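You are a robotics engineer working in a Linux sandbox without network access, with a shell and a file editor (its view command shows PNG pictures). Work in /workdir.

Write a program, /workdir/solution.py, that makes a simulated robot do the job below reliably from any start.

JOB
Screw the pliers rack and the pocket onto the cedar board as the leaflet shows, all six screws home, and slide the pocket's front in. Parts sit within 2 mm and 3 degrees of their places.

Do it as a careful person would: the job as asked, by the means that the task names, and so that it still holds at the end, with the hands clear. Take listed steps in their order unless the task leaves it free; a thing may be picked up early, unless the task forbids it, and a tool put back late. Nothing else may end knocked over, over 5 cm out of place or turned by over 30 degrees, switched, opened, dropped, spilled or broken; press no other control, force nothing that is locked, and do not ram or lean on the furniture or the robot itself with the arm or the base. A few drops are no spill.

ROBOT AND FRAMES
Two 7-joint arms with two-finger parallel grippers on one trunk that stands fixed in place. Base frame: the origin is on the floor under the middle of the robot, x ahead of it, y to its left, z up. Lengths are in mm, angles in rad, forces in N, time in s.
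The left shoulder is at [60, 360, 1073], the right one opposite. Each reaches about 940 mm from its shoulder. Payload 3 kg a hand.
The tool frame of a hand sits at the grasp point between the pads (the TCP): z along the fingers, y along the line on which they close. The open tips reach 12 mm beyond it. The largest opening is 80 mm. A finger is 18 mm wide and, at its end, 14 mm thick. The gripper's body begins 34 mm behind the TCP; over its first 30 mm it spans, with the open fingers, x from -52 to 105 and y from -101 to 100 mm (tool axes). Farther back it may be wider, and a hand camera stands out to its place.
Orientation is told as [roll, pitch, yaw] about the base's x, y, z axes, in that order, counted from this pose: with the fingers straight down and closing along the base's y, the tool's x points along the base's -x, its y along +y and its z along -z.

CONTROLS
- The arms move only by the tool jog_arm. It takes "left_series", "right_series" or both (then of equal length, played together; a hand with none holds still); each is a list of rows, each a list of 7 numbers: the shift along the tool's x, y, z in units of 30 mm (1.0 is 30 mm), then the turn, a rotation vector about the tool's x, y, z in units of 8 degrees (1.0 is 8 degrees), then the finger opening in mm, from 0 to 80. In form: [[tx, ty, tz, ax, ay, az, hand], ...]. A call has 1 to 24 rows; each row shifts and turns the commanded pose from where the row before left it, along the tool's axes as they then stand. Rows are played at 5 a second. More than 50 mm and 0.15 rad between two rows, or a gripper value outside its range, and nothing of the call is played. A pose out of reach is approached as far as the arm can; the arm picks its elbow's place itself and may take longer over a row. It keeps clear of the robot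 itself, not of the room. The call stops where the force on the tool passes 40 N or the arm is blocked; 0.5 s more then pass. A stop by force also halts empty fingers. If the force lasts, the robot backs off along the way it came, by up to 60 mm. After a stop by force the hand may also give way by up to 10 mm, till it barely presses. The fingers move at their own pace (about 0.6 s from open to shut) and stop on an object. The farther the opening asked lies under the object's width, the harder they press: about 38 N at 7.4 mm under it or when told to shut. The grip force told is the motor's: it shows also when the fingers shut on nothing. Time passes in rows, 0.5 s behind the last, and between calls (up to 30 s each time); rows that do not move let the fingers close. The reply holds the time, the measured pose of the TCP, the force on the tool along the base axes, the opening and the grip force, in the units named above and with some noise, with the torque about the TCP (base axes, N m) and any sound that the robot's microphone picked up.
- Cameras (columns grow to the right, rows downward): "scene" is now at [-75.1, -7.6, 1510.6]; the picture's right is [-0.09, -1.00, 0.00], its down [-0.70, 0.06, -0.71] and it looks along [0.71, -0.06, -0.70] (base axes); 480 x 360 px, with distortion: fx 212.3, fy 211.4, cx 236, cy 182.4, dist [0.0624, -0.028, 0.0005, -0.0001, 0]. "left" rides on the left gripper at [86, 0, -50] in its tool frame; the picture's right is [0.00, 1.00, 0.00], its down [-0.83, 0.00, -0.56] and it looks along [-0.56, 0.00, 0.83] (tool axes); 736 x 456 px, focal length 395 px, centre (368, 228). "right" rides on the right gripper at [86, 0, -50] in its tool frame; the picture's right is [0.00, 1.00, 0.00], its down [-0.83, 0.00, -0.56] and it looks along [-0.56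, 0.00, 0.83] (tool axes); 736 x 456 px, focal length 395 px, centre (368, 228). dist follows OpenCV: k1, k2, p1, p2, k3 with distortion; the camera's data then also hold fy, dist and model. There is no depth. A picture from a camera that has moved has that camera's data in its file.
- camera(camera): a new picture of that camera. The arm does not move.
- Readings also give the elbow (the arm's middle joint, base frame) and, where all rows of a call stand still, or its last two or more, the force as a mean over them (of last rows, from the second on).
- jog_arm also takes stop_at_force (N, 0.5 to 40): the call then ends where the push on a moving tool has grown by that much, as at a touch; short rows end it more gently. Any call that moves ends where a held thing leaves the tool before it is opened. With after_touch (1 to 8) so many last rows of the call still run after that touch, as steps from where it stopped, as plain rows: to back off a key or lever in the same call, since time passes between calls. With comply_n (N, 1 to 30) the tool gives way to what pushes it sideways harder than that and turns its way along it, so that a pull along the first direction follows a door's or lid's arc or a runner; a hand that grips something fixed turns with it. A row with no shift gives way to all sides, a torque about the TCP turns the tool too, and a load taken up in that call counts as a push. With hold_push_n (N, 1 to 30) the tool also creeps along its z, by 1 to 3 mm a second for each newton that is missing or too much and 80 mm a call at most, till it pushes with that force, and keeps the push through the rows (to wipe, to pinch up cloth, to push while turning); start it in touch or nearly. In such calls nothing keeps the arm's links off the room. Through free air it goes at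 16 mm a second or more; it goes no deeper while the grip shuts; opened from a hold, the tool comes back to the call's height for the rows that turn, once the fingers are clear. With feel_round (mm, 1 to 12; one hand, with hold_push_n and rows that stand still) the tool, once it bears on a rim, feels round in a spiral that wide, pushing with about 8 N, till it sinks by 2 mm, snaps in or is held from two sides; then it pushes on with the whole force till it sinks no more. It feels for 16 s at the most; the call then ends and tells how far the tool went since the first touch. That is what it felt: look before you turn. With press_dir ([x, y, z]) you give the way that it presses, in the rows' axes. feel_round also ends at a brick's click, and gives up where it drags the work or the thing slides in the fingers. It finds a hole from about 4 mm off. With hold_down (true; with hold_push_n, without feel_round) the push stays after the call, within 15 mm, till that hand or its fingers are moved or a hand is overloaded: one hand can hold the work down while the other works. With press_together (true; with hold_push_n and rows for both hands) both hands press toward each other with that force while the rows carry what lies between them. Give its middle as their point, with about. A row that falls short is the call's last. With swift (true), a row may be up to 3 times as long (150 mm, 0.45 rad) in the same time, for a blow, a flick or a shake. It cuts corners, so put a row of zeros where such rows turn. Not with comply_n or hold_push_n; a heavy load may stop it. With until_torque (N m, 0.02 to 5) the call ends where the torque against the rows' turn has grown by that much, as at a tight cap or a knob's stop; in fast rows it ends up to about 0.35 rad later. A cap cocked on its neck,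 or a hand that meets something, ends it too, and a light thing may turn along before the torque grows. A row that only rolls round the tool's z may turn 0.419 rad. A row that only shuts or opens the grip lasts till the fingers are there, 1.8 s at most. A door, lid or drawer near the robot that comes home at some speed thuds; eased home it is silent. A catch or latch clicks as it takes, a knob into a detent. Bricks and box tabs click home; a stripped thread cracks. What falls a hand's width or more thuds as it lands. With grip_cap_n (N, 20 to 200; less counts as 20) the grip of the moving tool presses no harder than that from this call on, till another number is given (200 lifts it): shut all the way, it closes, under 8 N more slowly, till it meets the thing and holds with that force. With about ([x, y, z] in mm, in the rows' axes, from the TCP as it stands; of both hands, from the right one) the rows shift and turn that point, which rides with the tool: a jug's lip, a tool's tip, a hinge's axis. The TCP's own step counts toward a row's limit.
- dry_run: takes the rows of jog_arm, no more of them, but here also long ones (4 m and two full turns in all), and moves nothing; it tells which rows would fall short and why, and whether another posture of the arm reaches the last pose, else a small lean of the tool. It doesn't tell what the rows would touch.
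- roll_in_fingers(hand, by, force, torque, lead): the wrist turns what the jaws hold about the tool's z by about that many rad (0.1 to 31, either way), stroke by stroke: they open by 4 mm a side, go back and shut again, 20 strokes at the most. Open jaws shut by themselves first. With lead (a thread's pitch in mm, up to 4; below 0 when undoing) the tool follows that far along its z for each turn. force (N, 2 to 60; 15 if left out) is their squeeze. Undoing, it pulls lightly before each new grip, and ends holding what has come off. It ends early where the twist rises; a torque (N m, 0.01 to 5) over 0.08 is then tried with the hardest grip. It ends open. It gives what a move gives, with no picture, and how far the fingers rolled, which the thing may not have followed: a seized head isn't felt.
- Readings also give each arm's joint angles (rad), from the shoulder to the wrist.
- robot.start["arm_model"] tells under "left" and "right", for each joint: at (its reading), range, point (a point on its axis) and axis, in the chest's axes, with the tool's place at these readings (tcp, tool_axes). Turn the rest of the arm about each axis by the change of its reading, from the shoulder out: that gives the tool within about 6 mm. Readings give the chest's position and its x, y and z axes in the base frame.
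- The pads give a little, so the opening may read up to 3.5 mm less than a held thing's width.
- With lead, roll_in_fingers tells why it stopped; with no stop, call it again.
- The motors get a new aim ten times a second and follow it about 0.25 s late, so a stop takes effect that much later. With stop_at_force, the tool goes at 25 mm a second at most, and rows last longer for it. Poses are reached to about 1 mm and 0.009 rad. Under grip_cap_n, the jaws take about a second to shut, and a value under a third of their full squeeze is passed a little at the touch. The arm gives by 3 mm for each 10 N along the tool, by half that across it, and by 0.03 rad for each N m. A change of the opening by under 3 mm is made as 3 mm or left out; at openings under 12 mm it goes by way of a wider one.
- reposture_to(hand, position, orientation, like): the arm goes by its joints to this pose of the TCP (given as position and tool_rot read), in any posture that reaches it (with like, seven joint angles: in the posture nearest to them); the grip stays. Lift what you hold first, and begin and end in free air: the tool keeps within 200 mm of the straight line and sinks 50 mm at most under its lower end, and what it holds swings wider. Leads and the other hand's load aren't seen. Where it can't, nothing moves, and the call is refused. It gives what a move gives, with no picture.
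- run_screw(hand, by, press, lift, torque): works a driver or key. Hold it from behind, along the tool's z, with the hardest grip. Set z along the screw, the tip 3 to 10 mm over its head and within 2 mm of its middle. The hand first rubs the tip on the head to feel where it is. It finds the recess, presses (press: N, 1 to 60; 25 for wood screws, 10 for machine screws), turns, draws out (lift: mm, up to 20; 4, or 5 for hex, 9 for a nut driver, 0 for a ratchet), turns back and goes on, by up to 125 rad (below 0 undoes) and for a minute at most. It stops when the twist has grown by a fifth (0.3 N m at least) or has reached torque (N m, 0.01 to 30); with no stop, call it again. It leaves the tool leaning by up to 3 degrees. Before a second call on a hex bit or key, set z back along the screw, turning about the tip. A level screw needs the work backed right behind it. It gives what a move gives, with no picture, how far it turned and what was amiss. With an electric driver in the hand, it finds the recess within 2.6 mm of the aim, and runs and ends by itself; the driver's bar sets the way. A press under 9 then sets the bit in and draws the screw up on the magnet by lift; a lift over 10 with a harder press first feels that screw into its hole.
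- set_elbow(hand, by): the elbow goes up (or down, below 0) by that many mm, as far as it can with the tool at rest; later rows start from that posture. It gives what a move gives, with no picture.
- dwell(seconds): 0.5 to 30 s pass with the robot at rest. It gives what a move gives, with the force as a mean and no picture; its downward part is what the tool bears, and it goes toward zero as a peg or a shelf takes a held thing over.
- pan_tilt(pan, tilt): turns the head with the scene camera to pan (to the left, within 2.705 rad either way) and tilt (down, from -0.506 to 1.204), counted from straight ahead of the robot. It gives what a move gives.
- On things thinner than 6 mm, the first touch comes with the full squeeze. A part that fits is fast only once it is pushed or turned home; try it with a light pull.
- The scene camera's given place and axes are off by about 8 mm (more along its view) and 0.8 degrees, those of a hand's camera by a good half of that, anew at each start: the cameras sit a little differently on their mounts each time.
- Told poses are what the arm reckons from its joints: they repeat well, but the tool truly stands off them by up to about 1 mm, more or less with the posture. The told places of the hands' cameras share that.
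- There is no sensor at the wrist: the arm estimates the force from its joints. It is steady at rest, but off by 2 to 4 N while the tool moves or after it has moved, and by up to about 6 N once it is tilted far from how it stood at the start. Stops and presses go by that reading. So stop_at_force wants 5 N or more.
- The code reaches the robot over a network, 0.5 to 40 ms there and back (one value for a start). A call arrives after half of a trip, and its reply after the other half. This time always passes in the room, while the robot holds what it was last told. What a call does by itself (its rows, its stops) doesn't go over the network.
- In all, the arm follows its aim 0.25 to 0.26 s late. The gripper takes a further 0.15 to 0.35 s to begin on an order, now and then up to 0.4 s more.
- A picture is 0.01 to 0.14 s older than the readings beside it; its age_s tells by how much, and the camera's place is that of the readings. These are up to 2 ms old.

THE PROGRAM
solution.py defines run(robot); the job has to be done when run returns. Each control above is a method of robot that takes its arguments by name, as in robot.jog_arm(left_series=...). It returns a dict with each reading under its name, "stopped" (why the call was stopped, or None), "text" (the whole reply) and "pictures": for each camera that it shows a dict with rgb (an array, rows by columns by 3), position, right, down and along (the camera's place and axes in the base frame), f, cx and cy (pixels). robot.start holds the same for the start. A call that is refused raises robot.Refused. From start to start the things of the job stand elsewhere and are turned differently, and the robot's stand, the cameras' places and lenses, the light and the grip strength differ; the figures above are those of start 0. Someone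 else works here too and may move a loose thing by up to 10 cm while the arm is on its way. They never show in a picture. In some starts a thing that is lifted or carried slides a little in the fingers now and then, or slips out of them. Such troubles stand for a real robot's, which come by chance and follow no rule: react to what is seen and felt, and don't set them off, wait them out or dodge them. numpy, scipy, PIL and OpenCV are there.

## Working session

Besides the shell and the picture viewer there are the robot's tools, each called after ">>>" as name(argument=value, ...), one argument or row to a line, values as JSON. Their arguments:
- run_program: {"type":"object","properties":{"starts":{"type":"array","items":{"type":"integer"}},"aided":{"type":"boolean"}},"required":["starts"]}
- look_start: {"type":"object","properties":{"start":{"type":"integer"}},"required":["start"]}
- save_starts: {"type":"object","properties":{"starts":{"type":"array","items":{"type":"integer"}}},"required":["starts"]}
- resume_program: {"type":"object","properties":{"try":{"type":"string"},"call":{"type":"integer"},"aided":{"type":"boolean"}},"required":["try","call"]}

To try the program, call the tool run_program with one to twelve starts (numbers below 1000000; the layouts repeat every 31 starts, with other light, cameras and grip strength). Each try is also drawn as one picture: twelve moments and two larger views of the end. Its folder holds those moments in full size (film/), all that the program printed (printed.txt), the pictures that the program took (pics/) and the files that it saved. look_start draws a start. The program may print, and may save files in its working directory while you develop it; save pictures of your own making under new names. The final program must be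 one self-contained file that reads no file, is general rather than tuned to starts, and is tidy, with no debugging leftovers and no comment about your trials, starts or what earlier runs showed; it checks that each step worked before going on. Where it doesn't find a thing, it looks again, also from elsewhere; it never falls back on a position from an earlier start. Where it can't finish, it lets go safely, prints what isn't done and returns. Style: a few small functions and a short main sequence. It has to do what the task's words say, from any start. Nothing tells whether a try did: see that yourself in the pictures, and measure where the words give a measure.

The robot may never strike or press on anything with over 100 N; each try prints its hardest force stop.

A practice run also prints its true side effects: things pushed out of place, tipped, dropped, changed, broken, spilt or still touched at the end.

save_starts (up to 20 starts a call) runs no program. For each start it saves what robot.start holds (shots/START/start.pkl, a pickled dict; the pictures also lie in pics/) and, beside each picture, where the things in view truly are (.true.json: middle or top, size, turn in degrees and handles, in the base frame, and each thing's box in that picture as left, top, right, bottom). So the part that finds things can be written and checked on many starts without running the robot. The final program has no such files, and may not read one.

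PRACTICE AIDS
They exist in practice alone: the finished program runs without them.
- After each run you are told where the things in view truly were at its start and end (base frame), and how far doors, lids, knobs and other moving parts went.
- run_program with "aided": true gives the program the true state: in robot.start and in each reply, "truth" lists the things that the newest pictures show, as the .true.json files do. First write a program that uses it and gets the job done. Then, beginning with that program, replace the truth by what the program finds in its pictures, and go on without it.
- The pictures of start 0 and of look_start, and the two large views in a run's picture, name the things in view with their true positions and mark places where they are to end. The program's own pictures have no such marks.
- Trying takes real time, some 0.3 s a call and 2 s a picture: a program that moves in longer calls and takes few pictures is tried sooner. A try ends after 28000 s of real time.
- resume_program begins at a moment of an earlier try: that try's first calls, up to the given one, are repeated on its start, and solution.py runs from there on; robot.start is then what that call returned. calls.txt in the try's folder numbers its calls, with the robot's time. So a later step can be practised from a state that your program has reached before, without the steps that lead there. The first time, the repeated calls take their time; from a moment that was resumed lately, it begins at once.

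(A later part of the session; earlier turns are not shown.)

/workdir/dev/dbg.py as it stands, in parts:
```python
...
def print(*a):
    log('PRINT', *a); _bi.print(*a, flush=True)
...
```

```bash
cd /workdir; grep -h "^hold " runs/04[5-9]_*/trace.txt runs/05*/trace.txt | python3 -c "
import sys,re
import numpy as np
rows=[]
for l in sys.stdin:
    m=re.match(r'hold (.*?) (\[.*?\]) (\S+) (\S+)',l)
    if not m: continue
    d=eval(m[2]); s=float(re.sub(r'np.float64\(|\)','',m[3])); mt=float(re.sub(r'np.float64\(|\)','',m[4])); rows.append((m[1],d,s,mt))
print(len(rows))
for n in sorted({r[0] for r in rows}):
    a=np.array([(r[2],r[3]) for r in rows if r[0]==n]); print(n,len(a),np.percentile(a[:,0],[0,2,10,50]),np.percentile(a[:,1],[0,2,10,50]))
for r in rows:
    if r[3]>max(0.4,r[2]+0.15) or max(r[2:])<0.55: print(r)
"; grep -h "^grasp " runs/04[5-9]_*/trace.txt runs/05*/trace.txt | awk '{print $NF}' | sed 's/np.float64(//;s/)//' | sort -n | head -30 | tr '\n' ' '; cd dev; python3 lk.py 053_197 330 335 338 352
```

```text
548
grooved block 158 [0.06   0.2466 0.517  0.665 ] [0.45  0.577 0.76  0.85 ]
pliers bar 107 [0.05  0.06  0.092 0.53 ] [0.08   0.0824 0.18   0.96  ]
pocket front 118 [0.12   0.2034 0.497  0.735 ] [0.61   0.6534 0.764  0.86  ]
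spacer 165 [0.05   0.1868 0.514  0.71  ] [0.41   0.7156 0.954  1.    ]
('grooved block', [0.6, 1.6, 0.8, 1.07, -0.21, 0.28], 0.68, 0.94)
('spacer', [0.5, -1.0, -4.6, -0.02, -0.26, -0.4], 0.28, 0.9)
('grooved block', [-0.5, -0.9, -0.4, -1.41, 0.73, -0.22], 0.78, 0.96)
('spacer', [0.4, -1.0, -0.4, 0.27, -0.27, -0.19], 0.78, 0.96)
('grooved block', [0.3, 1.1, -0.5, 0.33, 0.13, 0.25], 0.63, 0.79)
('grooved block', [-0.2, 1.0, 0.7, -1.58, 1.59, 1.01], 0.54, 1.0)
('grooved block', [0.3, 1.0, -0.5, -0.44, -0.1, 0.35], 0.63, 0.85)
('pliers bar', [-0.2, -0.4, 0.8, -0.09, 0.07, -0.77], 0.53, 0.97)
('spacer', [-0.2, 0.1, 0.7, -0.0, -0.51, -0.03], 0.79, 1.0)
('pliers bar', [-0.2, -0.1, 0.5, 0.05, 0.03, -0.1], 0.53, 0.97)
('spacer', [0.5, -0.1, -0.2, -0.04, -0.36, 0.04], 0.83, 1.0)
('grooved block', [0.7, 0.0, -0.2, -0.02, -1.25, 0.19], 0.66, 0.84)
('grooved block', [0.8, 0.2, 1.8, -0.31, 2.64, 0.1], 0.64, 0.89)
('pocket front', [0.1, 0.0, -0.5, -0.04, 0.34, 0.09], 0.5, 0.84)
('pliers bar', [-1.6, -0.3, 1.0, 0.02, 0.03, -0.39], 0.44, 0.97)
('spacer', [-0.3, 0.2, 0.7, 0.14, -0.55, 0.02], 0.81, 1.0)
('grooved block', [-0.9, -0.3, 0.3, 0.04, -0.14, -0.19], 0.66, 0.85)
('spacer', [-0.5, 0.3, 0.9, 0.21, -0.42, 0.1], 0.71, 1.0)
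('spacer', [-0.7, -0.1, 1.0, 0.13, -0.48, 0.23], 0.75, 1.0)
('pliers bar', [-0.5, -0.3, 1.1, -0.03, -0.0, 0.03], 0.52, 0.98)
('spacer', [0.5, -0.1, -0.2, 0.06, -0.58, 0.1], 0.52, 1.0)
('spacer', [0.6, -0.0, -0.4, 0.13, -0.3, 0.13], 0.54, 1.0)
('grooved block', [1.3, 0.2, -0.7, 0.7, 0.02, -0.2], 0.48, 0.98)
('grooved block', [1.7, -0.2, -0.6, -0.15, -0.98, 0.03], 0.52, 0.88)
('grooved block', [-1.2, -0.3, -0.4, 0.4, 1.05, -0.6], 0.51, 0.84)
('pocket front', [0.1, 0.1, -0.2, -0.48, 0.27, 0.65], 0.22, 0.85)
('pliers bar', [-0.2, 0.1, 0.7, 0.02, -0.05, -0.09], 0.56, 0.97)
('grooved block', [0.1, -0.2, 0.7, -0.44, -1.23, -0.16], 0.75, 0.92)
('pliers bar', [0.3, 0.3, 0.9, -0.38, 0.08, 0.12], 0.49, 0.95)
('pocket front', [-0.1, 0.1, -0.1, -0.07, 0.59, -0.2], 0.63, 0.8)
('pliers bar', [-0.2, 0.1, 1.4, 0.18, -0.24, -0.16], 0.4, 0.98)
('spacer', [-0.7, 0.3, 1.0, 0.13, -0.39, -0.02], 0.75, 1.0)
('spacer', [-0.6, 0.3, 0.9, 0.1, -0.38, -0.09], 0.71, 1.0)
('spacer', [-0.4, 0.3, 0.8, 0.23, -0.47, 0.17], 0.71, 1.0)
('pliers bar', [-0.3, 0.3, 1.0, 0.02, 0.04, 0.27], 0.48, 0.95)
('grooved block', [-0.0, -0.3, 0.6, 0.68, 0.96, -0.44], 0.7, 0.88)
('pocket front', [-0.1, 0.3, -0.3, 0.03, 1.02, 0.71], 0.66, 0.86)
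('pliers bar', [0.2, 0.1, -0.5, 0.15, -0.23, 0.12], 0.57, 0.97)
('spacer', [0.8, -0.3, -1.0, 0.08, -0.25, -0.0], 0.58, 1.0)
('spacer', [1.0, 0.3, -1.2, -0.01, -0.28, -0.04], 0.54, 1.0)
('spacer', [1.0, -0.3, -1.2, 0.15, -0.28, -0.01], 0.5, 0.98)
('grooved block', [2.0, -0.0, -1.0, 0.24, -1.02, 0.5], 0.58, 0.85)
('grooved block', [-1.8, 0.1, -1.4, -0.22, 0.15, 0.25], 0.59, 0.9)
('grooved block', [-1.9, -0.3, -1.0, 0.85, 1.0, -0.9], 0.62, 0.85)
('pocket front', [3.8, -0.3, -2.3, -0.4, -0.84, -0.31], 0.48, 0.68)
('pocket front', [0.1, 0.3, -0.5, 0.04, 0.48, -0.09], 0.51, 0.74)
('pliers bar', [-0.9, -0.2, 1.2, -0.05, -0.17, -0.6], 0.4, 0.97)
('spacer', [-0.4, 0.3, 0.7, 0.25, -0.3, -0.07], 0.62, 0.95)
('spacer', [-0.4, 0.2, 0.7, 0.22, -0.29, 0.08], 0.6, 0.98)
('spacer', [-0.3, 0.4, 0.6, 0.53, -0.24, 0.26], 0.78, 0.98)
('pliers bar', [-1.8, -0.1, -1.4, 0.23, -0.25, -0.25], 0.45, 0.95)
('spacer', [-0.6, 0.5, 1.2, 0.08, -0.55, 0.04], 0.71, 1.0)
('pliers bar', [-1.9, 0.0, -0.0, -0.13, 0.21, -0.65], 0.39, 0.44)
('pocket front', [-0.1, 0.7, 0.9, -0.05, 0.44, -0.0], 0.7, 0.93)
('grooved block', [-0.7, 0.4, 1.5, 0.14, -1.3, -0.1], 0.58, 0.75)
('spacer', [-0.9, 0.5, 1.4, 0.1, -0.65, -0.12], 0.69, 0.98)
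('spacer', [-0.8, 0.5, 1.3, 0.11, -0.41, -0.12], 0.71, 1.0)
('spacer', [-1.0, 0.5, 1.1, 0.07, -0.06, -0.01], 0.67, 0.98)
('pliers bar', [-1.2, 0.0, 6.4, -0.17, 0.21, 0.22], 0.4, 0.68)
('grooved block', [-1.0, 0.7, 1.2, 0.57, 0.04, 0.25], 0.62, 0.81)
('grooved block', [-2.2, -1.1, -7.2, 1.12, 11.6, -2.07], 0.06, 0.45)
('grooved block', [-0.2, 0.2, 2.0, 0.22, -0.95, -0.81], 0.22, 0.57)
('pocket front', [-0.6, 0.4, 0.3, -0.66, 0.99, 0.43], 0.67, 0.84)
('pocket front', [-0.6, 0.2, -0.7, 0.91, 1.66, -0.97], 0.51, 0.89)
('pocket front', [-0.7, 0.6, -1.0, 0.66, 1.11, -0.78], 0.66, 0.83)
('pocket front', [-0.0, -0.1, 0.5, -0.09, 0.18, 0.23], 0.59, 0.86)
('pocket front', [-0.0, 0.3, -0.5, 0.01, 0.01, -0.23], 0.72, 0.88)
('pliers bar', [0.3, 0.4, 1.5, 0.11, 0.12, 0.22], 0.37, 0.98)
('spacer', [-0.5, 0.1, 0.8, 0.02, -0.3, -0.09], 0.71, 1.0)
('spacer', [-0.3, 0.2, 0.6, 0.32, -0.27, 0.13], 0.7, 1.0)
('pliers bar', [-0.3, -0.4, -1.8, -0.08, 0.07, 0.14], 0.47, 0.98)
('grooved block', [-0.1, 0.0, 0.8, -0.03, -1.09, 0.34], 0.7, 0.88)
('grooved block', [2.1, 0.5, 0.7, -0.02, 0.02, -0.65], 0.49, 0.92)
('grooved block', [0.1, 0.1, 0.6, -0.22, 0.86, -0.33], 0.69, 0.86)
('spacer', [0.9, -0.4, -0.8, 0.08, -0.61, 0.1], 0.62, 1.0)
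('pliers bar', [0.2, -0.1, -0.5, 0.04, -0.17, -0.42], 0.52, 0.95)
('spacer', [1.0, -0.3, -0.9, 0.21, -0.34, -0.17], 0.58, 1.0)
('spacer', [0.8, 0.1, -0.9, -0.11, -0.05, -0.09], 0.74, 1.0)
('grooved block', [-0.6, 0.0, 2.3, 0.44, -3.14, -1.07], 0.62, 0.88)
('grooved block', [1.7, -0.0, -0.8, -0.53, -0.86, 0.17], 0.57, 0.86)
('grooved block', [-1.8, -0.2, -1.1, -0.14, 0.74, -0.25], 0.53, 0.77)
('pocket front', [1.0, -0.1, -2.2, 0.01, -0.67, 0.03], 0.49, 0.65)
('pliers bar', [-2.2, -0.1, 1.2, 0.06, 0.03, -0.35], 0.39, 0.95)
('spacer', [-0.5, 0.3, 0.9, 0.06, -0.64, 0.09], 0.73, 1.0)
('spacer', [-0.3, 0.4, 0.7, 0.43, -0.52, 0.15], 0.77, 1.0)
('pliers bar', [-0.4, -0.2, 0.9, -0.09, -0.08, 0.07], 0.52, 0.97)
('pocket front', [-0.2, -0.3, 0.7, 0.13, -0.53, 0.33], 0.73, 0.94)
('grooved block', [1.0, -0.2, -0.0, -0.6, -1.21, -0.01], 0.59, 0.87)
('spacer', [0.5, -0.0, -0.2, 0.1, -0.62, 0.01], 0.52, 1.0)
('grooved block', [-0.3, 0.5, 1.1, 0.74, -1.39, 0.16], 0.62, 0.81)
('grooved block', [0.9, 0.2, 1.4, -0.3, 1.92, 0.25], 0.59, 0.92)
('spacer', [0.5, -0.3, -0.5, -0.3, -0.36, -0.2], 0.65, 1.0)
('spacer', [0.7, -0.4, -0.7, -0.9, -0.32, 0.01], 0.5, 0.98)
('grooved block', [-0.8, -0.0, -0.7, -0.07, 0.92, 0.07], 0.59, 0.82)
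('spacer', [0.7, -0.5, -0.7, -0.69, -0.27, -0.16], 0.56, 0.98)
('spacer', [-0.7, 0.4, -0.7, -0.79, -0.02, -0.05], 0.62, 0.92)
('grooved block', [1.3, -0.2, -0.5, -0.74, -0.96, -0.08], 0.69, 0.88)
('grooved block', [-1.4, 0.1, -0.6, -0.0, 0.91, -0.31], 0.61, 0.87)
('pocket front', [0.8, 0.2, -2.4, 0.13, -2.1, -0.11], 0.15, 0.82)
('spacer', [-0.4, 0.3, 0.8, 0.21, -0.39, 0.09], 0.71, 1.0)
('pliers bar', [-1.8, -0.2, 1.6, -0.01, -0.24, -0.23], 0.44, 0.97)
('spacer', [-0.7, -0.3, 0.8, -0.19, -0.27, -0.02], 0.73, 1.0)
('spacer', [-0.6, -0.2, 0.8, -0.05, -0.19, 0.07], 0.71, 1.0)
('pliers bar', [-2.6, -0.2, 1.1, -0.03, 0.38, -0.15], 0.41, 0.97)
('pocket front', [-0.9, 1.1, -1.4, 0.75, 0.54, -0.18], 0.69, 0.85)
('spacer', [-0.4, -0.2, 0.3, -0.18, 0.13, -0.24], 0.57, 1.0)
('pliers bar', [-0.1, 0.1, 0.2, 0.08, 0.11, 0.3], 0.72, 0.95)
('grooved block', [0.7, -0.1, 0.4, -0.33, -1.43, 0.13], 0.62, 0.91)
('pocket front', [0.1, 0.1, -0.2, -0.01, 0.12, -0.11], 0.66, 0.88)
('spacer', [-0.0, 0.0, 0.3, 0.17, -0.6, -0.15], 0.82, 0.98)
('pliers bar', [-0.2, -0.2, 0.8, -0.22, -0.02, -0.11], 0.59, 0.97)
('spacer', [-0.2, 0.2, 0.6, 0.25, -0.41, 0.24], 0.81, 0.98)
('pliers bar', [-0.2, 0.2, 0.8, 0.23, -0.03, -0.03], 0.67, 0.97)
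('pocket front', [-0.7, 0.8, -1.0, 0.58, 0.2, -0.15], 0.62, 0.85)
('spacer', [0.1, -0.0, 0.2, -0.02, -0.72, -0.14], 0.79, 1.0)
('pliers bar', [-0.1, 0.3, 0.6, 0.26, -0.12, 0.11], 0.63, 0.97)
('grooved block', [0.2, 0.1, 0.5, 0.34, -1.14, 0.0], 0.65, 0.82)
('pliers bar', [-7.7, -0.3, 2.1, -0.01, 0.22, 0.01], 0.4, 1.0)
('spacer', [-0.7, -0.0, 0.2, -0.24, 0.54, -0.17], 0.5, 0.71)
('spacer', [-0.3, 0.1, 0.2, 0.14, 0.71, 0.08], 0.35, 0.73)
('spacer', [-1.1, -0.4, 1.4, -0.02, -0.16, 0.03], 0.5, 1.0)
('pliers bar', [3.7, 0.0, 0.9, -0.03, 0.26, -0.18], 0.4, 0.45)
('grooved block', [-1.0, 0.5, 1.7, 0.45, -1.0, 0.12], 0.63, 0.82)
('grooved block', [1.3, 0.3, 1.7, 0.3, 0.79, -0.67], 0.61, 0.88)
('pocket front', [-1.0, 0.9, 0.6, -1.01, 1.57, 1.17], 0.7, 0.88)
('spacer', [-0.7, 0.5, 1.3, -0.01, -0.59, -0.07], 0.71, 1.0)
('pliers bar', [-2.6, 0.3, 2.1, -0.01, 0.15, -0.08], 0.4, 0.95)
('pocket front', [-0.4, 0.5, 0.4, -0.58, 0.74, 0.33], 0.71, 0.9)
('grooved block', [-0.9, 0.7, 1.4, 0.54, -1.05, 0.27], 0.58, 0.74)
('spacer', [-0.8, 0.5, 1.3, 0.04, -0.61, -0.14], 0.71, 1.0)
('spacer', [-0.8, 0.6, 1.4, 0.12, -0.53, -0.05], 0.69, 0.98)
('spacer', [-0.5, 0.4, 0.9, 0.13, -0.46, -0.02], 0.69, 0.98)
('pliers bar', [0.6, -0.4, 6.0, -0.24, 0.12, -0.13], 0.39, 0.68)
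('grooved block', [-0.8, 0.6, 1.4, 0.39, -1.16, 0.06], 0.66, 0.86)
('pocket front', [-0.6, 0.6, 0.3, -0.73, 1.12, 0.65], 0.67, 0.86)
('pocket front', [-0.4, 0.2, -0.9, 0.53, 1.36, -0.93], 0.75, 0.91)
('pliers bar', [-3.9, 0.4, -1.4, 0.35, 1.31, 0.81], 0.38, 0.48)
('spacer', [-0.9, 0.5, 1.5, 0.33, -0.58, 0.1], 0.68, 1.0)
('spacer', [-0.6, -0.5, 1.4, -0.11, -0.78, 0.1], 0.69, 1.0)
('grooved block', [0.8, 0.5, 1.8, -0.5, 1.49, -0.1], 0.53, 0.75)
('spacer', [-0.5, -0.4, 1.2, 0.01, -0.69, 0.19], 0.67, 1.0)
('spacer', [-1.0, 0.5, 1.7, 0.15, -0.75, 0.13], 0.71, 1.0)
('pliers bar', [-2.6, 0.3, -1.3, 0.22, 0.91, 0.88], 0.39, 0.47)
('grooved block', [-1.0, 0.5, 1.8, 0.37, -1.22, 0.37], 0.64, 0.81)
('pocket front', [-0.6, 0.5, -7.2, 0.67, 1.46, -1.24], 0.12, 0.87)
('pliers bar', [-0.1, -0.1, 0.7, -0.02, -0.06, -0.55], 0.5, 0.97)
('pliers bar', [-0.2, -0.2, -1.3, -0.03, 0.0, -0.23], 0.53, 0.97)
('grooved block', [0.2, -0.0, 0.5, -0.09, -1.17, 0.07], 0.66, 0.88)
('pocket front', [-0.2, 0.2, -4.3, 0.4, 0.37, -0.45], 0.2, 0.9)
('pliers bar', [-0.2, 0.3, 0.9, 0.13, -0.15, 0.19], 0.53, 0.94)
('spacer', [-0.0, 0.3, -0.3, 0.14, -0.5, 0.37], 0.56, 0.98)
('spacer', [0.1, 0.1, 0.1, 0.18, -0.53, -0.04], 0.8, 0.96)
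('spacer', [0.7, -0.3, -0.5, -0.1, -0.47, 0.02], 0.5, 1.0)
('spacer', [0.4, -0.1, -0.2, -0.2, -0.48, -0.04], 0.77, 1.0)
('spacer', [0.4, 0.0, -0.1, 0.16, -0.65, 0.01], 0.81, 0.98)
('spacer', [0.5, -0.1, -0.3, 0.02, -0.47, 0.07], 0.52, 1.0)
('grooved block', [0.7, -0.1, 0.2, -0.08, -1.29, -0.33], 0.63, 0.85)
('pliers bar', [0.1, 0.2, 0.5, -0.22, 0.15, 0.03], 0.73, 0.97)
('pocket front', [0.5, 0.1, -1.6, -0.22, -1.91, -0.12], 0.31, 0.82)
('pliers bar', [-0.3, -0.3, 1.1, -0.11, -0.08, -0.14], 0.53, 0.95)
('spacer', [-0.5, -0.1, 0.7, -0.36, -0.21, -0.28], 0.69, 1.0)
('spacer', [-1.1, -0.6, 1.3, -0.43, -0.22, -0.42], 0.77, 1.0)
('spacer', [-0.4, 0.1, 0.7, 0.04, -0.3, -0.02], 0.78, 0.98)
('pliers bar', [0.4, 0.3, 1.1, -0.12, 0.06, 0.1], 0.5, 0.97)
('pocket front', [-0.1, 0.1, -0.2, 0.04, 0.95, 0.36], 0.67, 0.88)
('pocket front', [-0.2, 0.8, -0.5, 0.31, -0.27, 0.44], 0.62, 0.92)
('pliers bar', [-1.9, -0.1, 0.8, 0.08, 0.38, -0.31], 0.41, 0.97)
('spacer', [-0.8, 0.4, 1.4, 0.22, -0.63, -0.11], 0.75, 1.0)
('spacer', [-0.7, 0.4, 1.3, 0.23, -0.65, 0.03], 0.75, 0.98)
('pliers bar', [-0.2, 0.1, 2.1, 0.14, -0.13, 0.37], 0.39, 0.98)
('grooved block', [-1.0, 0.5, 1.5, 0.18, -0.95, 0.21], 0.67, 0.85)
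('grooved block', [0.7, 0.4, 1.3, -0.4, 1.02, -0.31], 0.56, 0.76)
('pocket front', [-0.7, 2.0, 1.0, -0.81, 0.83, 0.21], 0.61, 0.93)
('pocket front', [-0.5, 1.6, 1.7, -0.36, 0.42, 0.26], 0.42, 0.61)
('grooved block', [-1.0, 0.3, -0.4, -0.75, 0.82, 0.2], 0.66, 0.91)
('pocket front', [0.2, 0.3, -0.8, -0.04, 0.51, -0.15], 0.66, 0.94)
('pocket front', [-1.0, 1.2, -1.7, 1.0, 0.68, -0.31], 0.56, 0.88)
('pocket front', [0.2, -0.2, 0.0, 0.1, -0.49, 0.03], 0.62, 0.86)
('grooved block', [0.7, -0.1, 0.1, -0.4, -1.16, 0.12], 0.67, 0.86)
('grooved block', [0.1, 1.1, 0.6, -1.65, 1.49, 1.12], 0.61, 0.92)
('grooved block', [-0.6, 0.0, -0.1, 0.07, 1.03, -0.23], 0.67, 0.88)
('pocket front', [0.1, -0.0, -0.1, 0.21, -0.4, 0.77], 0.7, 0.92)
('pliers bar', [-0.1, 0.3, -0.4, 0.35, -0.07, -0.02], 0.08, 0.1)
('pliers bar', [-0.2, 0.2, -0.8, 0.28, 0.56, -0.16], 0.1, 0.08)
('pliers bar', [4.1, -0.0, -0.3, -0.13, -4.8, 0.06], 0.06, 0.08)
('pliers bar', [-0.0, 0.6, 1.1, 0.46, -0.25, 0.06], 0.06, 0.16)
('pliers bar', [2.5, 0.6, 2.0, 0.47, -2.99, -0.15], 0.1, 0.18)
('pliers bar', [-0.1, 0.5, 1.1, 0.42, -0.48, -0.21], 0.08, 0.16)
('pliers bar', [-4.2, 0.4, 1.3, 0.44, -1.45, -0.3], 0.1, 0.19)
('pliers bar', [0.8, 0.6, 1.1, 0.41, -0.46, 0.04], 0.1, 0.15)
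('pliers bar', [0.5, 0.5, 1.3, 0.39, -1.28, -0.15], 0.06, 0.15)
('pliers bar', [2.5, 0.5, 2.0, 0.37, -3.2, -0.17], 0.06, 0.18)
('pliers bar', [-6.6, 0.4, 2.4, 0.32, -1.77, -0.03], 0.08, 0.14)
('pliers bar', [-2.3, 0.4, 3.0, 0.21, -4.78, -0.09], 0.06, 0.08)
('pliers bar', [0.6, 0.5, 2.2, 0.48, -0.77, 0.06], 0.06, 0.1)
('grooved block', [0.8, -0.6, -0.4, -1.5, -0.14, -0.13], 0.61, 0.86)
('grooved block', [-0.6, -0.2, -0.3, 0.43, -0.16, -0.08], 0.69, 0.86)
('pocket front', [1.4, 0.3, -2.5, -0.13, -5.5, -0.35], 0.21, 0.75)
('pliers bar', [-0.2, -0.1, 0.5, 0.06, 0.03, -0.04], 0.55, 0.95)
('grooved block', [-0.7, -0.3, -0.2, 0.74, 0.86, -0.29], 0.6, 0.81)
('pocket front', [-0.0, 0.0, -0.3, -0.01, 0.56, 0.09], 0.66, 0.82)
('pliers bar', [-0.1, -0.1, -1.9, -0.1, -0.06, -0.24], 0.42, 0.94)
('spacer', [0.2, -0.0, -0.1, 0.05, -0.44, -0.13], 0.81, 1.0)
('spacer', [0.9, -0.2, -7.5, -0.32, -9.83, -0.25], 0.12, 0.41)
('pocket front', [0.1, 0.0, -0.3, -0.1, 0.45, -0.06], 0.66, 0.82)
('grooved block', [-1.2, 0.0, -0.4, -0.22, 0.97, -0.01], 0.53, 0.8)
('spacer', [0.6, -0.0, -0.5, 0.03, -0.25, 0.11], 0.75, 0.94)
('spacer', [0.6, -0.1, -0.6, -0.2, -0.3, -0.03], 0.54, 0.92)
('pliers bar', [0.2, -0.2, 1.0, 0.27, 0.15, 0.04], 0.55, 0.97)
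('grooved block', [0.9, 0.0, -0.5, -0.2, -0.11, 0.35], 0.51, 0.79)
('grooved block', [-1.6, 0.1, -0.6, -0.31, 0.0, 0.24], 0.45, 0.89)
('spacer', [0.8, -0.2, -1.0, -0.06, -0.29, -0.08], 0.52, 0.98)
('spacer', [0.8, -0.2, -0.9, 0.02, -0.32, 0.04], 0.5, 0.98)
('grooved block', [-1.0, -0.3, -0.8, 0.42, 1.01, -0.29], 0.66, 0.88)
('grooved block', [1.7, 0.4, -0.8, 0.81, 0.29, 0.24], 0.53, 0.93)
('spacer', [0.8, -0.1, -0.7, 0.11, -0.29, 0.02], 0.52, 0.96)
('spacer', [0.6, -0.0, -0.8, -0.21, -0.22, 0.01], 0.59, 0.96)
('grooved block', [0.6, 0.1, -0.4, -0.01, -0.9, 0.38], 0.73, 0.91)
('grooved block', [-1.7, -0.4, -0.8, 1.03, 0.93, -0.39], 0.54, 0.84)
('pocket front', [0.4, 0.4, -1.4, 0.44, 0.16, -0.23], 0.26, 0.82)
('spacer', [0.6, -0.1, -0.5, 0.17, -0.26, 0.14], 0.71, 1.0)
('pliers bar', [0.2, -0.1, -1.5, 0.0, -0.17, -0.45], 0.75, 0.98)
('grooved block', [-0.4, -0.2, -0.1, 0.16, 0.62, -0.6], 0.67, 0.84)
('pocket front', [-5.5, 0.0, -2.5, 0.63, 1.06, -0.27], 0.67, 0.86)
('pliers bar', [0.3, 0.1, -0.9, 0.11, 0.07, 0.03], 0.59, 0.97)
('spacer', [0.8, -0.1, -0.8, 0.21, -0.18, 0.18], 0.62, 1.0)
('spacer', [1.0, 0.2, -1.1, -0.17, -0.05, -0.05], 0.71, 1.0)
('grooved block', [1.5, 0.5, -1.3, 0.56, -1.03, 0.06], 0.54, 0.89)
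('spacer', [1.3, -0.2, -1.3, 0.1, -0.4, 0.19], 0.54, 0.96)
('spacer', [1.1, 0.4, -1.2, -0.06, -0.1, 0.23], 0.67, 1.0)
('pliers bar', [0.3, 0.1, -0.8, 0.02, 0.05, 0.08], 0.62, 0.98)
('grooved block', [1.4, 0.0, -1.4, 0.41, -0.21, 0.32], 0.41, 0.88)
('grooved block', [-2.2, -0.6, -1.5, 0.29, 0.15, -0.35], 0.43, 0.79)
('pocket front', [0.5, 0.2, -1.0, 0.04, -0.03, -0.29], 0.59, 0.83)
('pliers bar', [-0.2, 0.1, 0.6, 0.05, 0.01, -0.39], 0.5, 0.97)
('grooved block', [-0.4, -0.1, 0.7, 0.1, 1.38, -0.18], 0.61, 0.77)
('pliers bar', [-0.3, -0.2, 0.7, -0.0, -0.01, -0.05], 0.5, 0.97)
('spacer', [3.2, 0.6, -4.4, 0.85, 1.58, 0.94], 0.05, 0.55)
('spacer', [0.6, -0.1, -0.6, -0.01, -0.4, -0.01], 0.51, 1.0)
('grooved block', [2.8, 0.3, -1.0, 0.71, 0.05, 0.34], 0.49, 0.92)
('spacer', [-2.9, 0.1, 6.3, 0.34, -3.81, -0.17], 0.23, 0.6)
('spacer', [0.8, -0.1, -1.0, 0.02, -0.27, 0.06], 0.48, 0.96)
('pliers bar', [-0.2, -0.1, -0.5, 0.01, 0.13, -0.26], 0.78, 0.95)
('grooved block', [1.9, 0.0, -0.8, 0.24, -1.1, 0.2], 0.51, 0.82)
('grooved block', [-1.2, -0.4, -1.3, 0.37, -0.13, -0.63], 0.56, 0.79)
('spacer', [0.6, -0.1, -0.6, 0.15, -0.18, -0.28], 0.66, 0.95)
('spacer', [0.5, 0.1, -0.5, 0.27, -0.22, -0.0], 0.75, 0.98)
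('grooved block', [-0.8, -0.3, -0.2, 0.57, 0.93, -0.05], 0.71, 0.89)
('spacer', [0.8, 0.1, -3.4, 0.17, -0.57, 0.34], 0.14, 0.91)
('spacer', [0.5, -0.0, -0.6, -0.02, -0.25, -0.02], 0.7, 0.94)
('grooved block', [0.6, -0.1, -0.5, 0.05, 0.36, -0.09], 0.65, 0.93)
('grooved block', [0.7, 0.2, -0.0, 0.48, -1.06, 0.34], 0.67, 0.86)
('pocket front', [0.7, -0.0, -2.3, 0.15, -2.06, 0.15], 0.21, 0.79)
('pliers bar', [0.5, 0.5, 0.5, 0.36, -1.34, 0.52], 0.41, 0.43)
('spacer', [-0.6, 0.3, 1.0, 0.08, -0.34, 0.09], 0.66, 1.0)
('spacer', [-0.8, 0.7, 1.1, 0.43, -0.11, 0.52], 0.65, 1.0)
('grooved block', [-0.2, 0.2, 0.9, 0.51, -1.29, -0.22], 0.59, 0.9)
('spacer', [-0.5, -0.3, 0.8, -0.03, -0.23, 0.13], 0.63, 1.0)
('spacer', [-0.5, -0.3, 0.9, 0.04, -0.21, 0.03], 0.67, 1.0)
('pliers bar', [-0.4, -0.3, 1.0, -0.02, 0.14, 0.04], 0.47, 0.96)
('pliers bar', [-0.2, -0.1, 0.7, 0.05, -0.06, -0.34], 0.61, 0.94)
('pliers bar', [-0.2, -0.2, 1.0, -0.11, -0.17, 0.24], 0.48, 0.95)
('grooved block', [0.2, 0.4, 0.6, 0.62, -1.2, 0.49], 0.65, 0.81)
('spacer', [-0.4, 0.4, 0.8, 0.43, -0.37, 0.39], 0.73, 1.0)
('pliers bar', [-2.7, -0.4, 0.8, -0.11, 0.15, 0.23], 0.48, 0.98)
('spacer', [-0.3, -0.0, 0.9, 0.07, -0.74, 0.05], 0.79, 1.0)
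('spacer', [-0.7, 0.3, 1.0, 0.13, -0.26, 0.08], 0.71, 0.96)
('spacer', [-0.4, -0.1, 0.9, 0.04, -0.46, -0.01], 0.71, 1.0)
('pliers bar', [-0.2, -0.3, 1.0, -0.12, -0.07, 0.22], 0.52, 0.94)
('grooved block', [0.4, -0.0, 0.9, 0.09, 0.72, -0.3], 0.6, 0.83)
('pocket front', [0.0, 0.1, -0.3, -0.07, 0.42, -0.21], 0.66, 0.82)
('pliers bar', [0.2, 0.3, 3.3, 0.17, -3.03, -0.41], 0.32, 0.56)
('spacer', [-0.8, 0.3, 1.1, 0.16, -0.23, -0.0], 0.55, 0.98)
('spacer', [-0.9, 0.6, 1.3, 0.54, -0.24, 0.32], 0.58, 0.98)
('grooved block', [-0.8, -0.2, 0.7, -0.9, -0.23, 0.66], 0.73, 0.96)
('spacer', [-1.1, -0.5, 1.3, -0.06, -0.12, -0.02], 0.55, 1.0)
('spacer', [-1.2, -0.7, 1.5, -0.58, -0.13, -0.2], 0.55, 1.0)
('pliers bar', [-2.1, 0.1, 1.1, -0.16, 0.3, -0.29], 0.42, 0.97)
('grooved block', [-1.8, 0.7, 2.4, 0.43, -0.94, 0.31], 0.53, 0.83)
('grooved block', [0.5, -0.2, 1.1, 0.33, 1.03, -0.9], 0.66, 0.84)
('pocket front', [-0.2, 0.9, 1.0, -0.34, 0.59, 0.25], 0.68, 0.87)
('spacer', [-0.6, 0.4, 1.2, 0.2, -0.8, 0.02], 0.71, 1.0)
('pliers bar', [2.7, -0.2, 1.4, -0.06, 0.05, 0.28], 0.4, 0.94)
('spacer', [-0.5, 0.4, 1.0, 0.26, -0.7, -0.1], 0.71, 0.98)
('spacer', [-0.6, 0.3, 0.9, -0.03, -0.69, -0.15], 0.6, 1.0)
('pliers bar', [0.6, 0.3, -1.2, -0.33, 0.25, -0.36], 0.54, 0.96)
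('grooved block', [0.5, -0.7, 1.2, 1.46, 1.18, -0.33], 0.51, 0.8)
('pocket front', [-0.7, -0.5, 1.0, -0.03, 0.4, -0.06], 0.62, 0.79)
('pocket front', [-0.7, 0.7, -1.1, 0.6, 0.38, -0.37], 0.72, 0.89)
('pliers bar', [5.0, -0.3, -6.6, -0.2, 0.9, -0.17], 0.07, 0.43)
('spacer', [1.4, -0.3, -4.8, 0.31, -0.24, 0.36], 0.17, 0.97)
('grooved block', [4.5, 0.5, -6.1, 0.67, 1.44, 0.56], 0.22, 0.51)
('spacer', [1.3, 0.3, -1.4, -0.05, -0.12, -0.36], 0.5, 1.0)
('spacer', [1.3, 0.4, -1.4, -0.05, -0.1, 0.07], 0.52, 1.0)
('pliers bar', [-0.2, 0.4, -0.9, -0.23, 0.09, -0.01], 0.69, 0.97)
('grooved block', [-3.6, 0.6, 6.8, 0.4, -5.77, 1.17], 0.09, 0.45)
('grooved block', [-2.3, -0.5, -1.5, -0.02, 0.87, -0.25], 0.45, 0.87)
('spacer', [1.0, -0.6, -0.8, -0.69, -0.45, -0.24], 0.58, 1.0)
('spacer', [0.9, -0.3, -0.7, -0.24, -0.39, 0.05], 0.58, 0.98)
('grooved block', [1.7, -0.0, -0.6, -0.24, -1.1, -0.03], 0.57, 0.91)
('spacer', [0.8, -0.3, -0.6, -0.25, -0.45, 0.06], 0.54, 1.0)
('spacer', [0.8, 0.2, -1.3, -0.04, -0.23, 0.04], 0.38, 1.0)
('grooved block', [1.3, -0.0, -0.8, -0.24, -0.07, 0.21], 0.51, 0.79)
('grooved block', [-1.3, 0.1, -1.0, -0.22, 1.14, -0.75], 0.54, 0.89)
('spacer', [-0.9, 0.2, 1.4, -0.63, -0.3, 0.47], 0.62, 0.97)
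('spacer', [-0.7, -0.4, 1.1, -0.1, -0.31, -0.06], 0.67, 0.91)
('pliers bar', [-0.3, 0.1, -7.2, 0.19, -1.83, 0.21], 0.05, 0.51)
('grooved block', [0.7, 0.3, 1.3, -0.29, 0.91, -0.16], 0.59, 0.81)
('spacer', [-0.8, -0.0, 1.0, -0.64, -0.04, -0.08], 0.64, 0.94)
('spacer', [-1.0, -0.5, 1.3, -0.09, -0.21, 0.26], 0.68, 0.97)
('pliers bar', [0.7, -0.1, -7.2, -0.07, -2.74, 0.17], 0.14, 0.45)
('grooved block', [-1.0, 0.2, 1.8, -0.36, -1.08, 0.27], 0.61, 0.82)
('grooved block', [1.4, 0.4, 1.7, -0.31, 0.66, -0.4], 0.64, 0.82)
('pocket front', [0.0, -0.6, -0.8, -1.13, -1.86, -0.24], 0.29, 0.74)
0.11 0.29 0.33 0.4 0.4 0.4 0.41 0.41 0.42 0.42 0.42 0.42 0.42 0.43 0.43 0.44 0.44 0.44 0.44 0.44 0.44 0.46 0.46 0.46 0.47 0.47 0.47 0.47 0.47 0.47 330 s/373_left.png ['confirm grooved block [675.2, 261.0, 740.0, -0.84] [1.2  0.   0.93 0.43] ', 'ends 0.99']
335 s/378_left.png ['grasp [-0.7, 1.5, 0.0, -0.42, 0.0, 0.0] [-1.1, 1.5, -0.1, -0.16, -0.06, -0.37] 0.5']
338 s/381_left.png ['hold grooved block [-3.6, 0.6, 6.8, 0.4, -5.77, 1.17] 0.09 0.45', 'confirm board [674.8, 30.3, 738.6, -89.66] [2.47 0.01 0.86 0.54] ']
352 s/397_left.png ['confirm board [677.4, 27.4, 738.9, -89.35] [3.94 0.01 0.86 0.51] ', 'ends 0.98']
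```

View /workdir/pics/m.png

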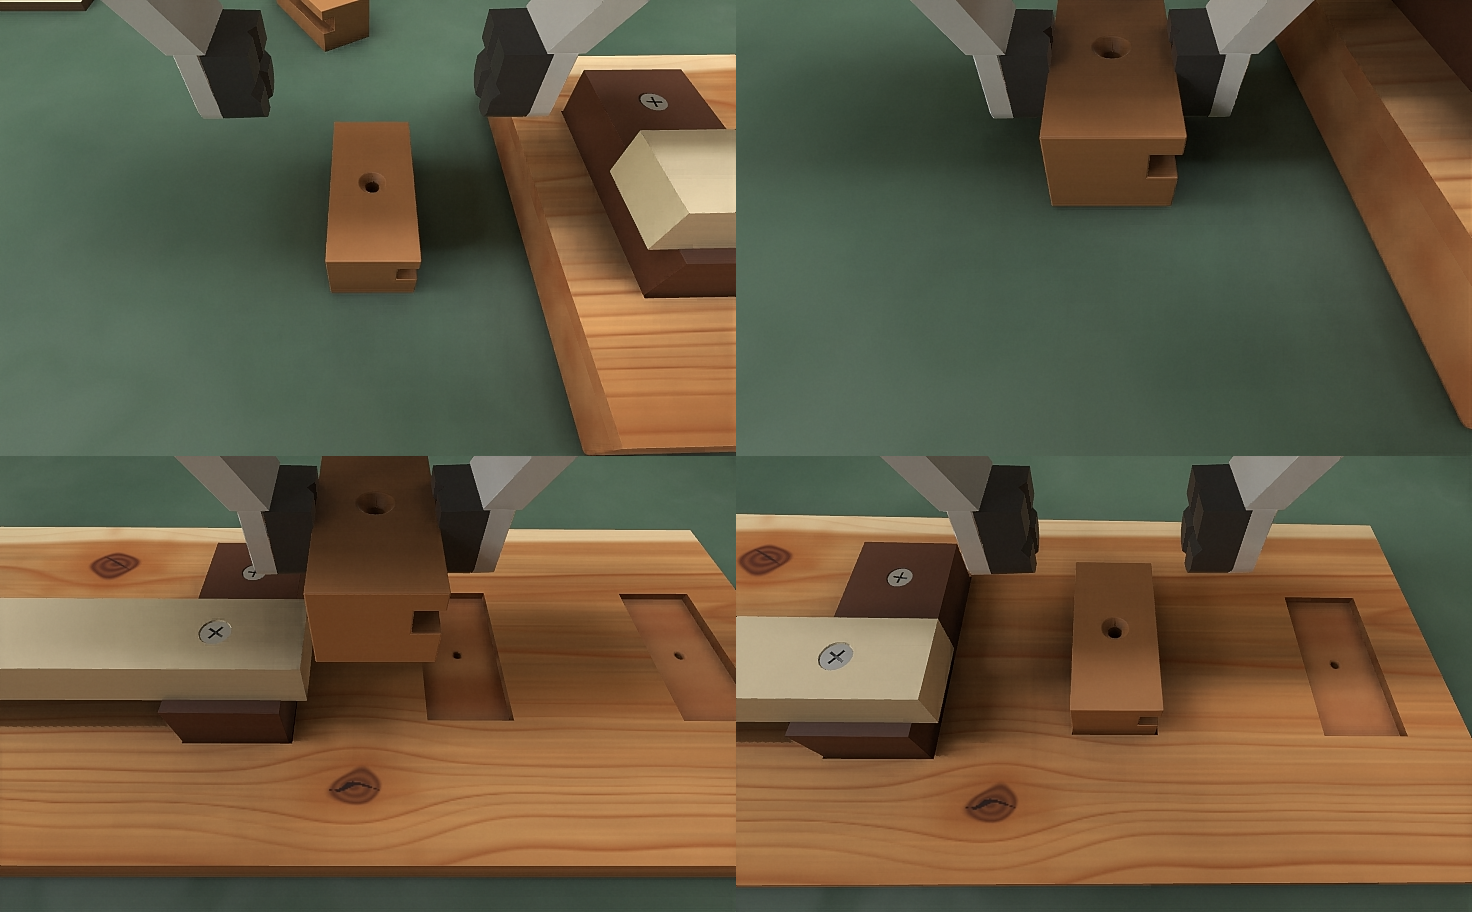

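```bash
cd /workdir/dev; ls; cat t_drv.py; cat ed.py; cat build.sh; cat m2.py; cat pp.py
```

```text
aims.py
ba.py
bars.py
build.sh
cal_run.py
dbg.py
drv.py
drv2.py
ed.py
endpics.py
fake.py
final.sh
fixed21.pkl
go.sh
hue.py
kin.py
last.py
layouts.py
lib0.py
lk.py
m1.py
m2.py
m3.py
main.py
mont.py
p1.py
p1_old.py
p2.py
p3.py
p4.py
p5.py
picks.py
picks2.py
pp.py
scr.sh
sink.pkl
slips.py
sum.py
t.sh
t3.py
t_bar.py
t_bar2.py
t_cal.py
t_cal2.py
t_conf.py
t_conf2.py
t_d3.py
t_drv.py
t_drv2.py
t_find.py
t_head.py
t_head2.py
t_p2.py
t_piv.py
t_piv2.py
t_plan.py
t_plan2.py
t_seat.py
t_sink.py
t_sink2.py
t_sink3.py
t_sink4.py
t_tip.py
t_told.py
t_told2.py
t_weak.py
t_weak2.py
t_weak3.py
tr.sh
trace.txt
tv.py
vis0.py
x1.py
from tv import *
def log(*a): pass
def rv(b,side,f,opening=80):
    a=getattr(b,side); p=loadpic(f); a.pose=a.camera_shift@told_tool(p); a.opening=opening; return View(p,a,b.things)
if __name__=='__main__':
  b=load_state(None,'/workdir/runs/017_start26/state_3.pkl')
  V=[rv(b,'right',f'/workdir/runs/017_start26/pics/{n}_right.png',o) for n,o in [('098',80),('100',80),('107',42),('110',42)]]
  H=b.one(HOLDER); confirm(V[0],H,10); print(desc(H.pose)); D=H.pose@IN_HOLDER
  grasp=frame(*eval(sys.argv[1]))@DOWN
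  Ds=[D,D,V[2].tool@inv(grasp)@D,V[3].tool@inv(grasp)@D]
  print('tip in tool',(inv(grasp)@D)[:3,3])
  ims=[]
  for v,d in zip(V,Ds):
    eye=apply(inv(d),v.camera[:3,3]); print('eye',eye.round(1))
    # profile along the plane x=-21 and y=0
    for y in (0,10):
        z=np.arange(-150,260,.1); P=apply(d,np.c_[-21+0*z,y+0*z,z]); c=v.sample(v.project(P)[None])[0]; g=norm(np.gradient(c,axis=0),axis=1)/norm(np.gradient(v.project(P),axis=0),axis=1)
        g=cv2.GaussianBlur(g[None],(0,0),4)[0]
        pk=[i for i in range(1,len(z)-1) if g[i]>g[i-1] and g[i]>=g[i+1] and g[i]>12 and 0<v.project(P[i])[1]<455]
        print('  y',y,[(round(z[i],1),int(g[i])) for i in pk])
    for z0 in (130,160,190):
        y=np.arange(-30,30,.05); P=apply(d,np.c_[-16.5+0*y,y,z0+0*y]); c=v.sample(v.project(P)[None])[0]; g=cv2.GaussianBlur(norm(np.gradient(c,axis=0),axis=1)[None],(0,0),4)[0]
        print('  z',z0,y[:400][g[:400].argmax()].round(2),y[-400:][g[-400:].argmax()].round(2))
    u=v.project(apply(d,[-21,0,80])).astype(int); im=draw(v,[Thing(DRIVER,d)],4); x0=u[0]*4-300; ims.append(im[max(0,min(u[1]*4-450,1824-800)):][:800,x0:x0+600])
  mont(ims[:3],'/workdir/pics/m.png',cols=3)
import re
def sub(f,a,b):
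    f=f'/workdir/dev/{f}.py'; s=open(f).read(); assert s.count(a)==1,(f,a,s.count(a)); open(f,'w').write(s.replace(a,b))
def func(f,name,new):
    import ast
    f=f'/workdir/dev/{f}.py'; s=open(f).read(); n=[x for x in ast.walk(ast.parse(s)) if isinstance(x,ast.FunctionDef) and x.name==name]; assert len(n)==1,name
    L=s.split('\n'); L[n[0].lineno-1:n[0].end_lineno]=new.strip('\n').split('\n'); open(f,'w').write('\n'.join(L))
#!/bin/bash
# build.sh MAIN : development build with logging
cd /workdir; cat dev/p1.py dev/p2.py dev/p3.py dev/p4.py dev/p5.py dev/dbg.py $1 > solution.py 2>/dev/null; python3 -m py_compile solution.py


def run(robot):
    import traceback
    bench = load_state(robot, f'/workdir/runs/{RESUME[0]}/state_{RESUME[1]}.pkl') if RESUME else Bench(Spy(robot))
    ready, setbacks = bool(RESUME) and bench.ready, 0
    try:
        for _ in range(STEPS):
            if setbacks >= BUDGET or not open_steps(bench) or beyond_repair(bench): break
            bench.ready = ready; save_state(bench)
            ready = attempt(bench, *open_steps(bench)[0]) if ready else attempt(bench, 'get ready', get_ready)
            setbacks += not ready
        bench.ready = ready; save_state(bench)
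        if STEPS == 999: attempt(bench, 'clear the hands', clear_hands)
        for name, _, _ in open_steps(bench)[:1]:
            print('Not done:', name)
    except Exception as e:
        print('CRASH', traceback.format_exc()[-600:])
import sys,glob,cv2,numpy as np
from mont import mont
fs=sorted(glob.glob('/workdir/runs/'+sys.argv[1].replace('_','_start')+'/pics/*.png'),key=lambda f:int(f.split('/')[-1].split('_')[0]))
sel=eval('fs['+sys.argv[2]+']'); print(len(fs),[f.split('/')[-1] for f in sel])
crop=eval(sys.argv[3]) if len(sys.argv)>3 else None
import tv
ims=[tv.loadpic(f)['rgb'] for f in sel]
if crop: ims=[im[crop[1]:crop[3],crop[0]:crop[2]] for im in ims]
mont(ims,'/workdir/pics/m.png',cols=int(sys.argv[4]) if len(sys.argv)>4 else 2)
```

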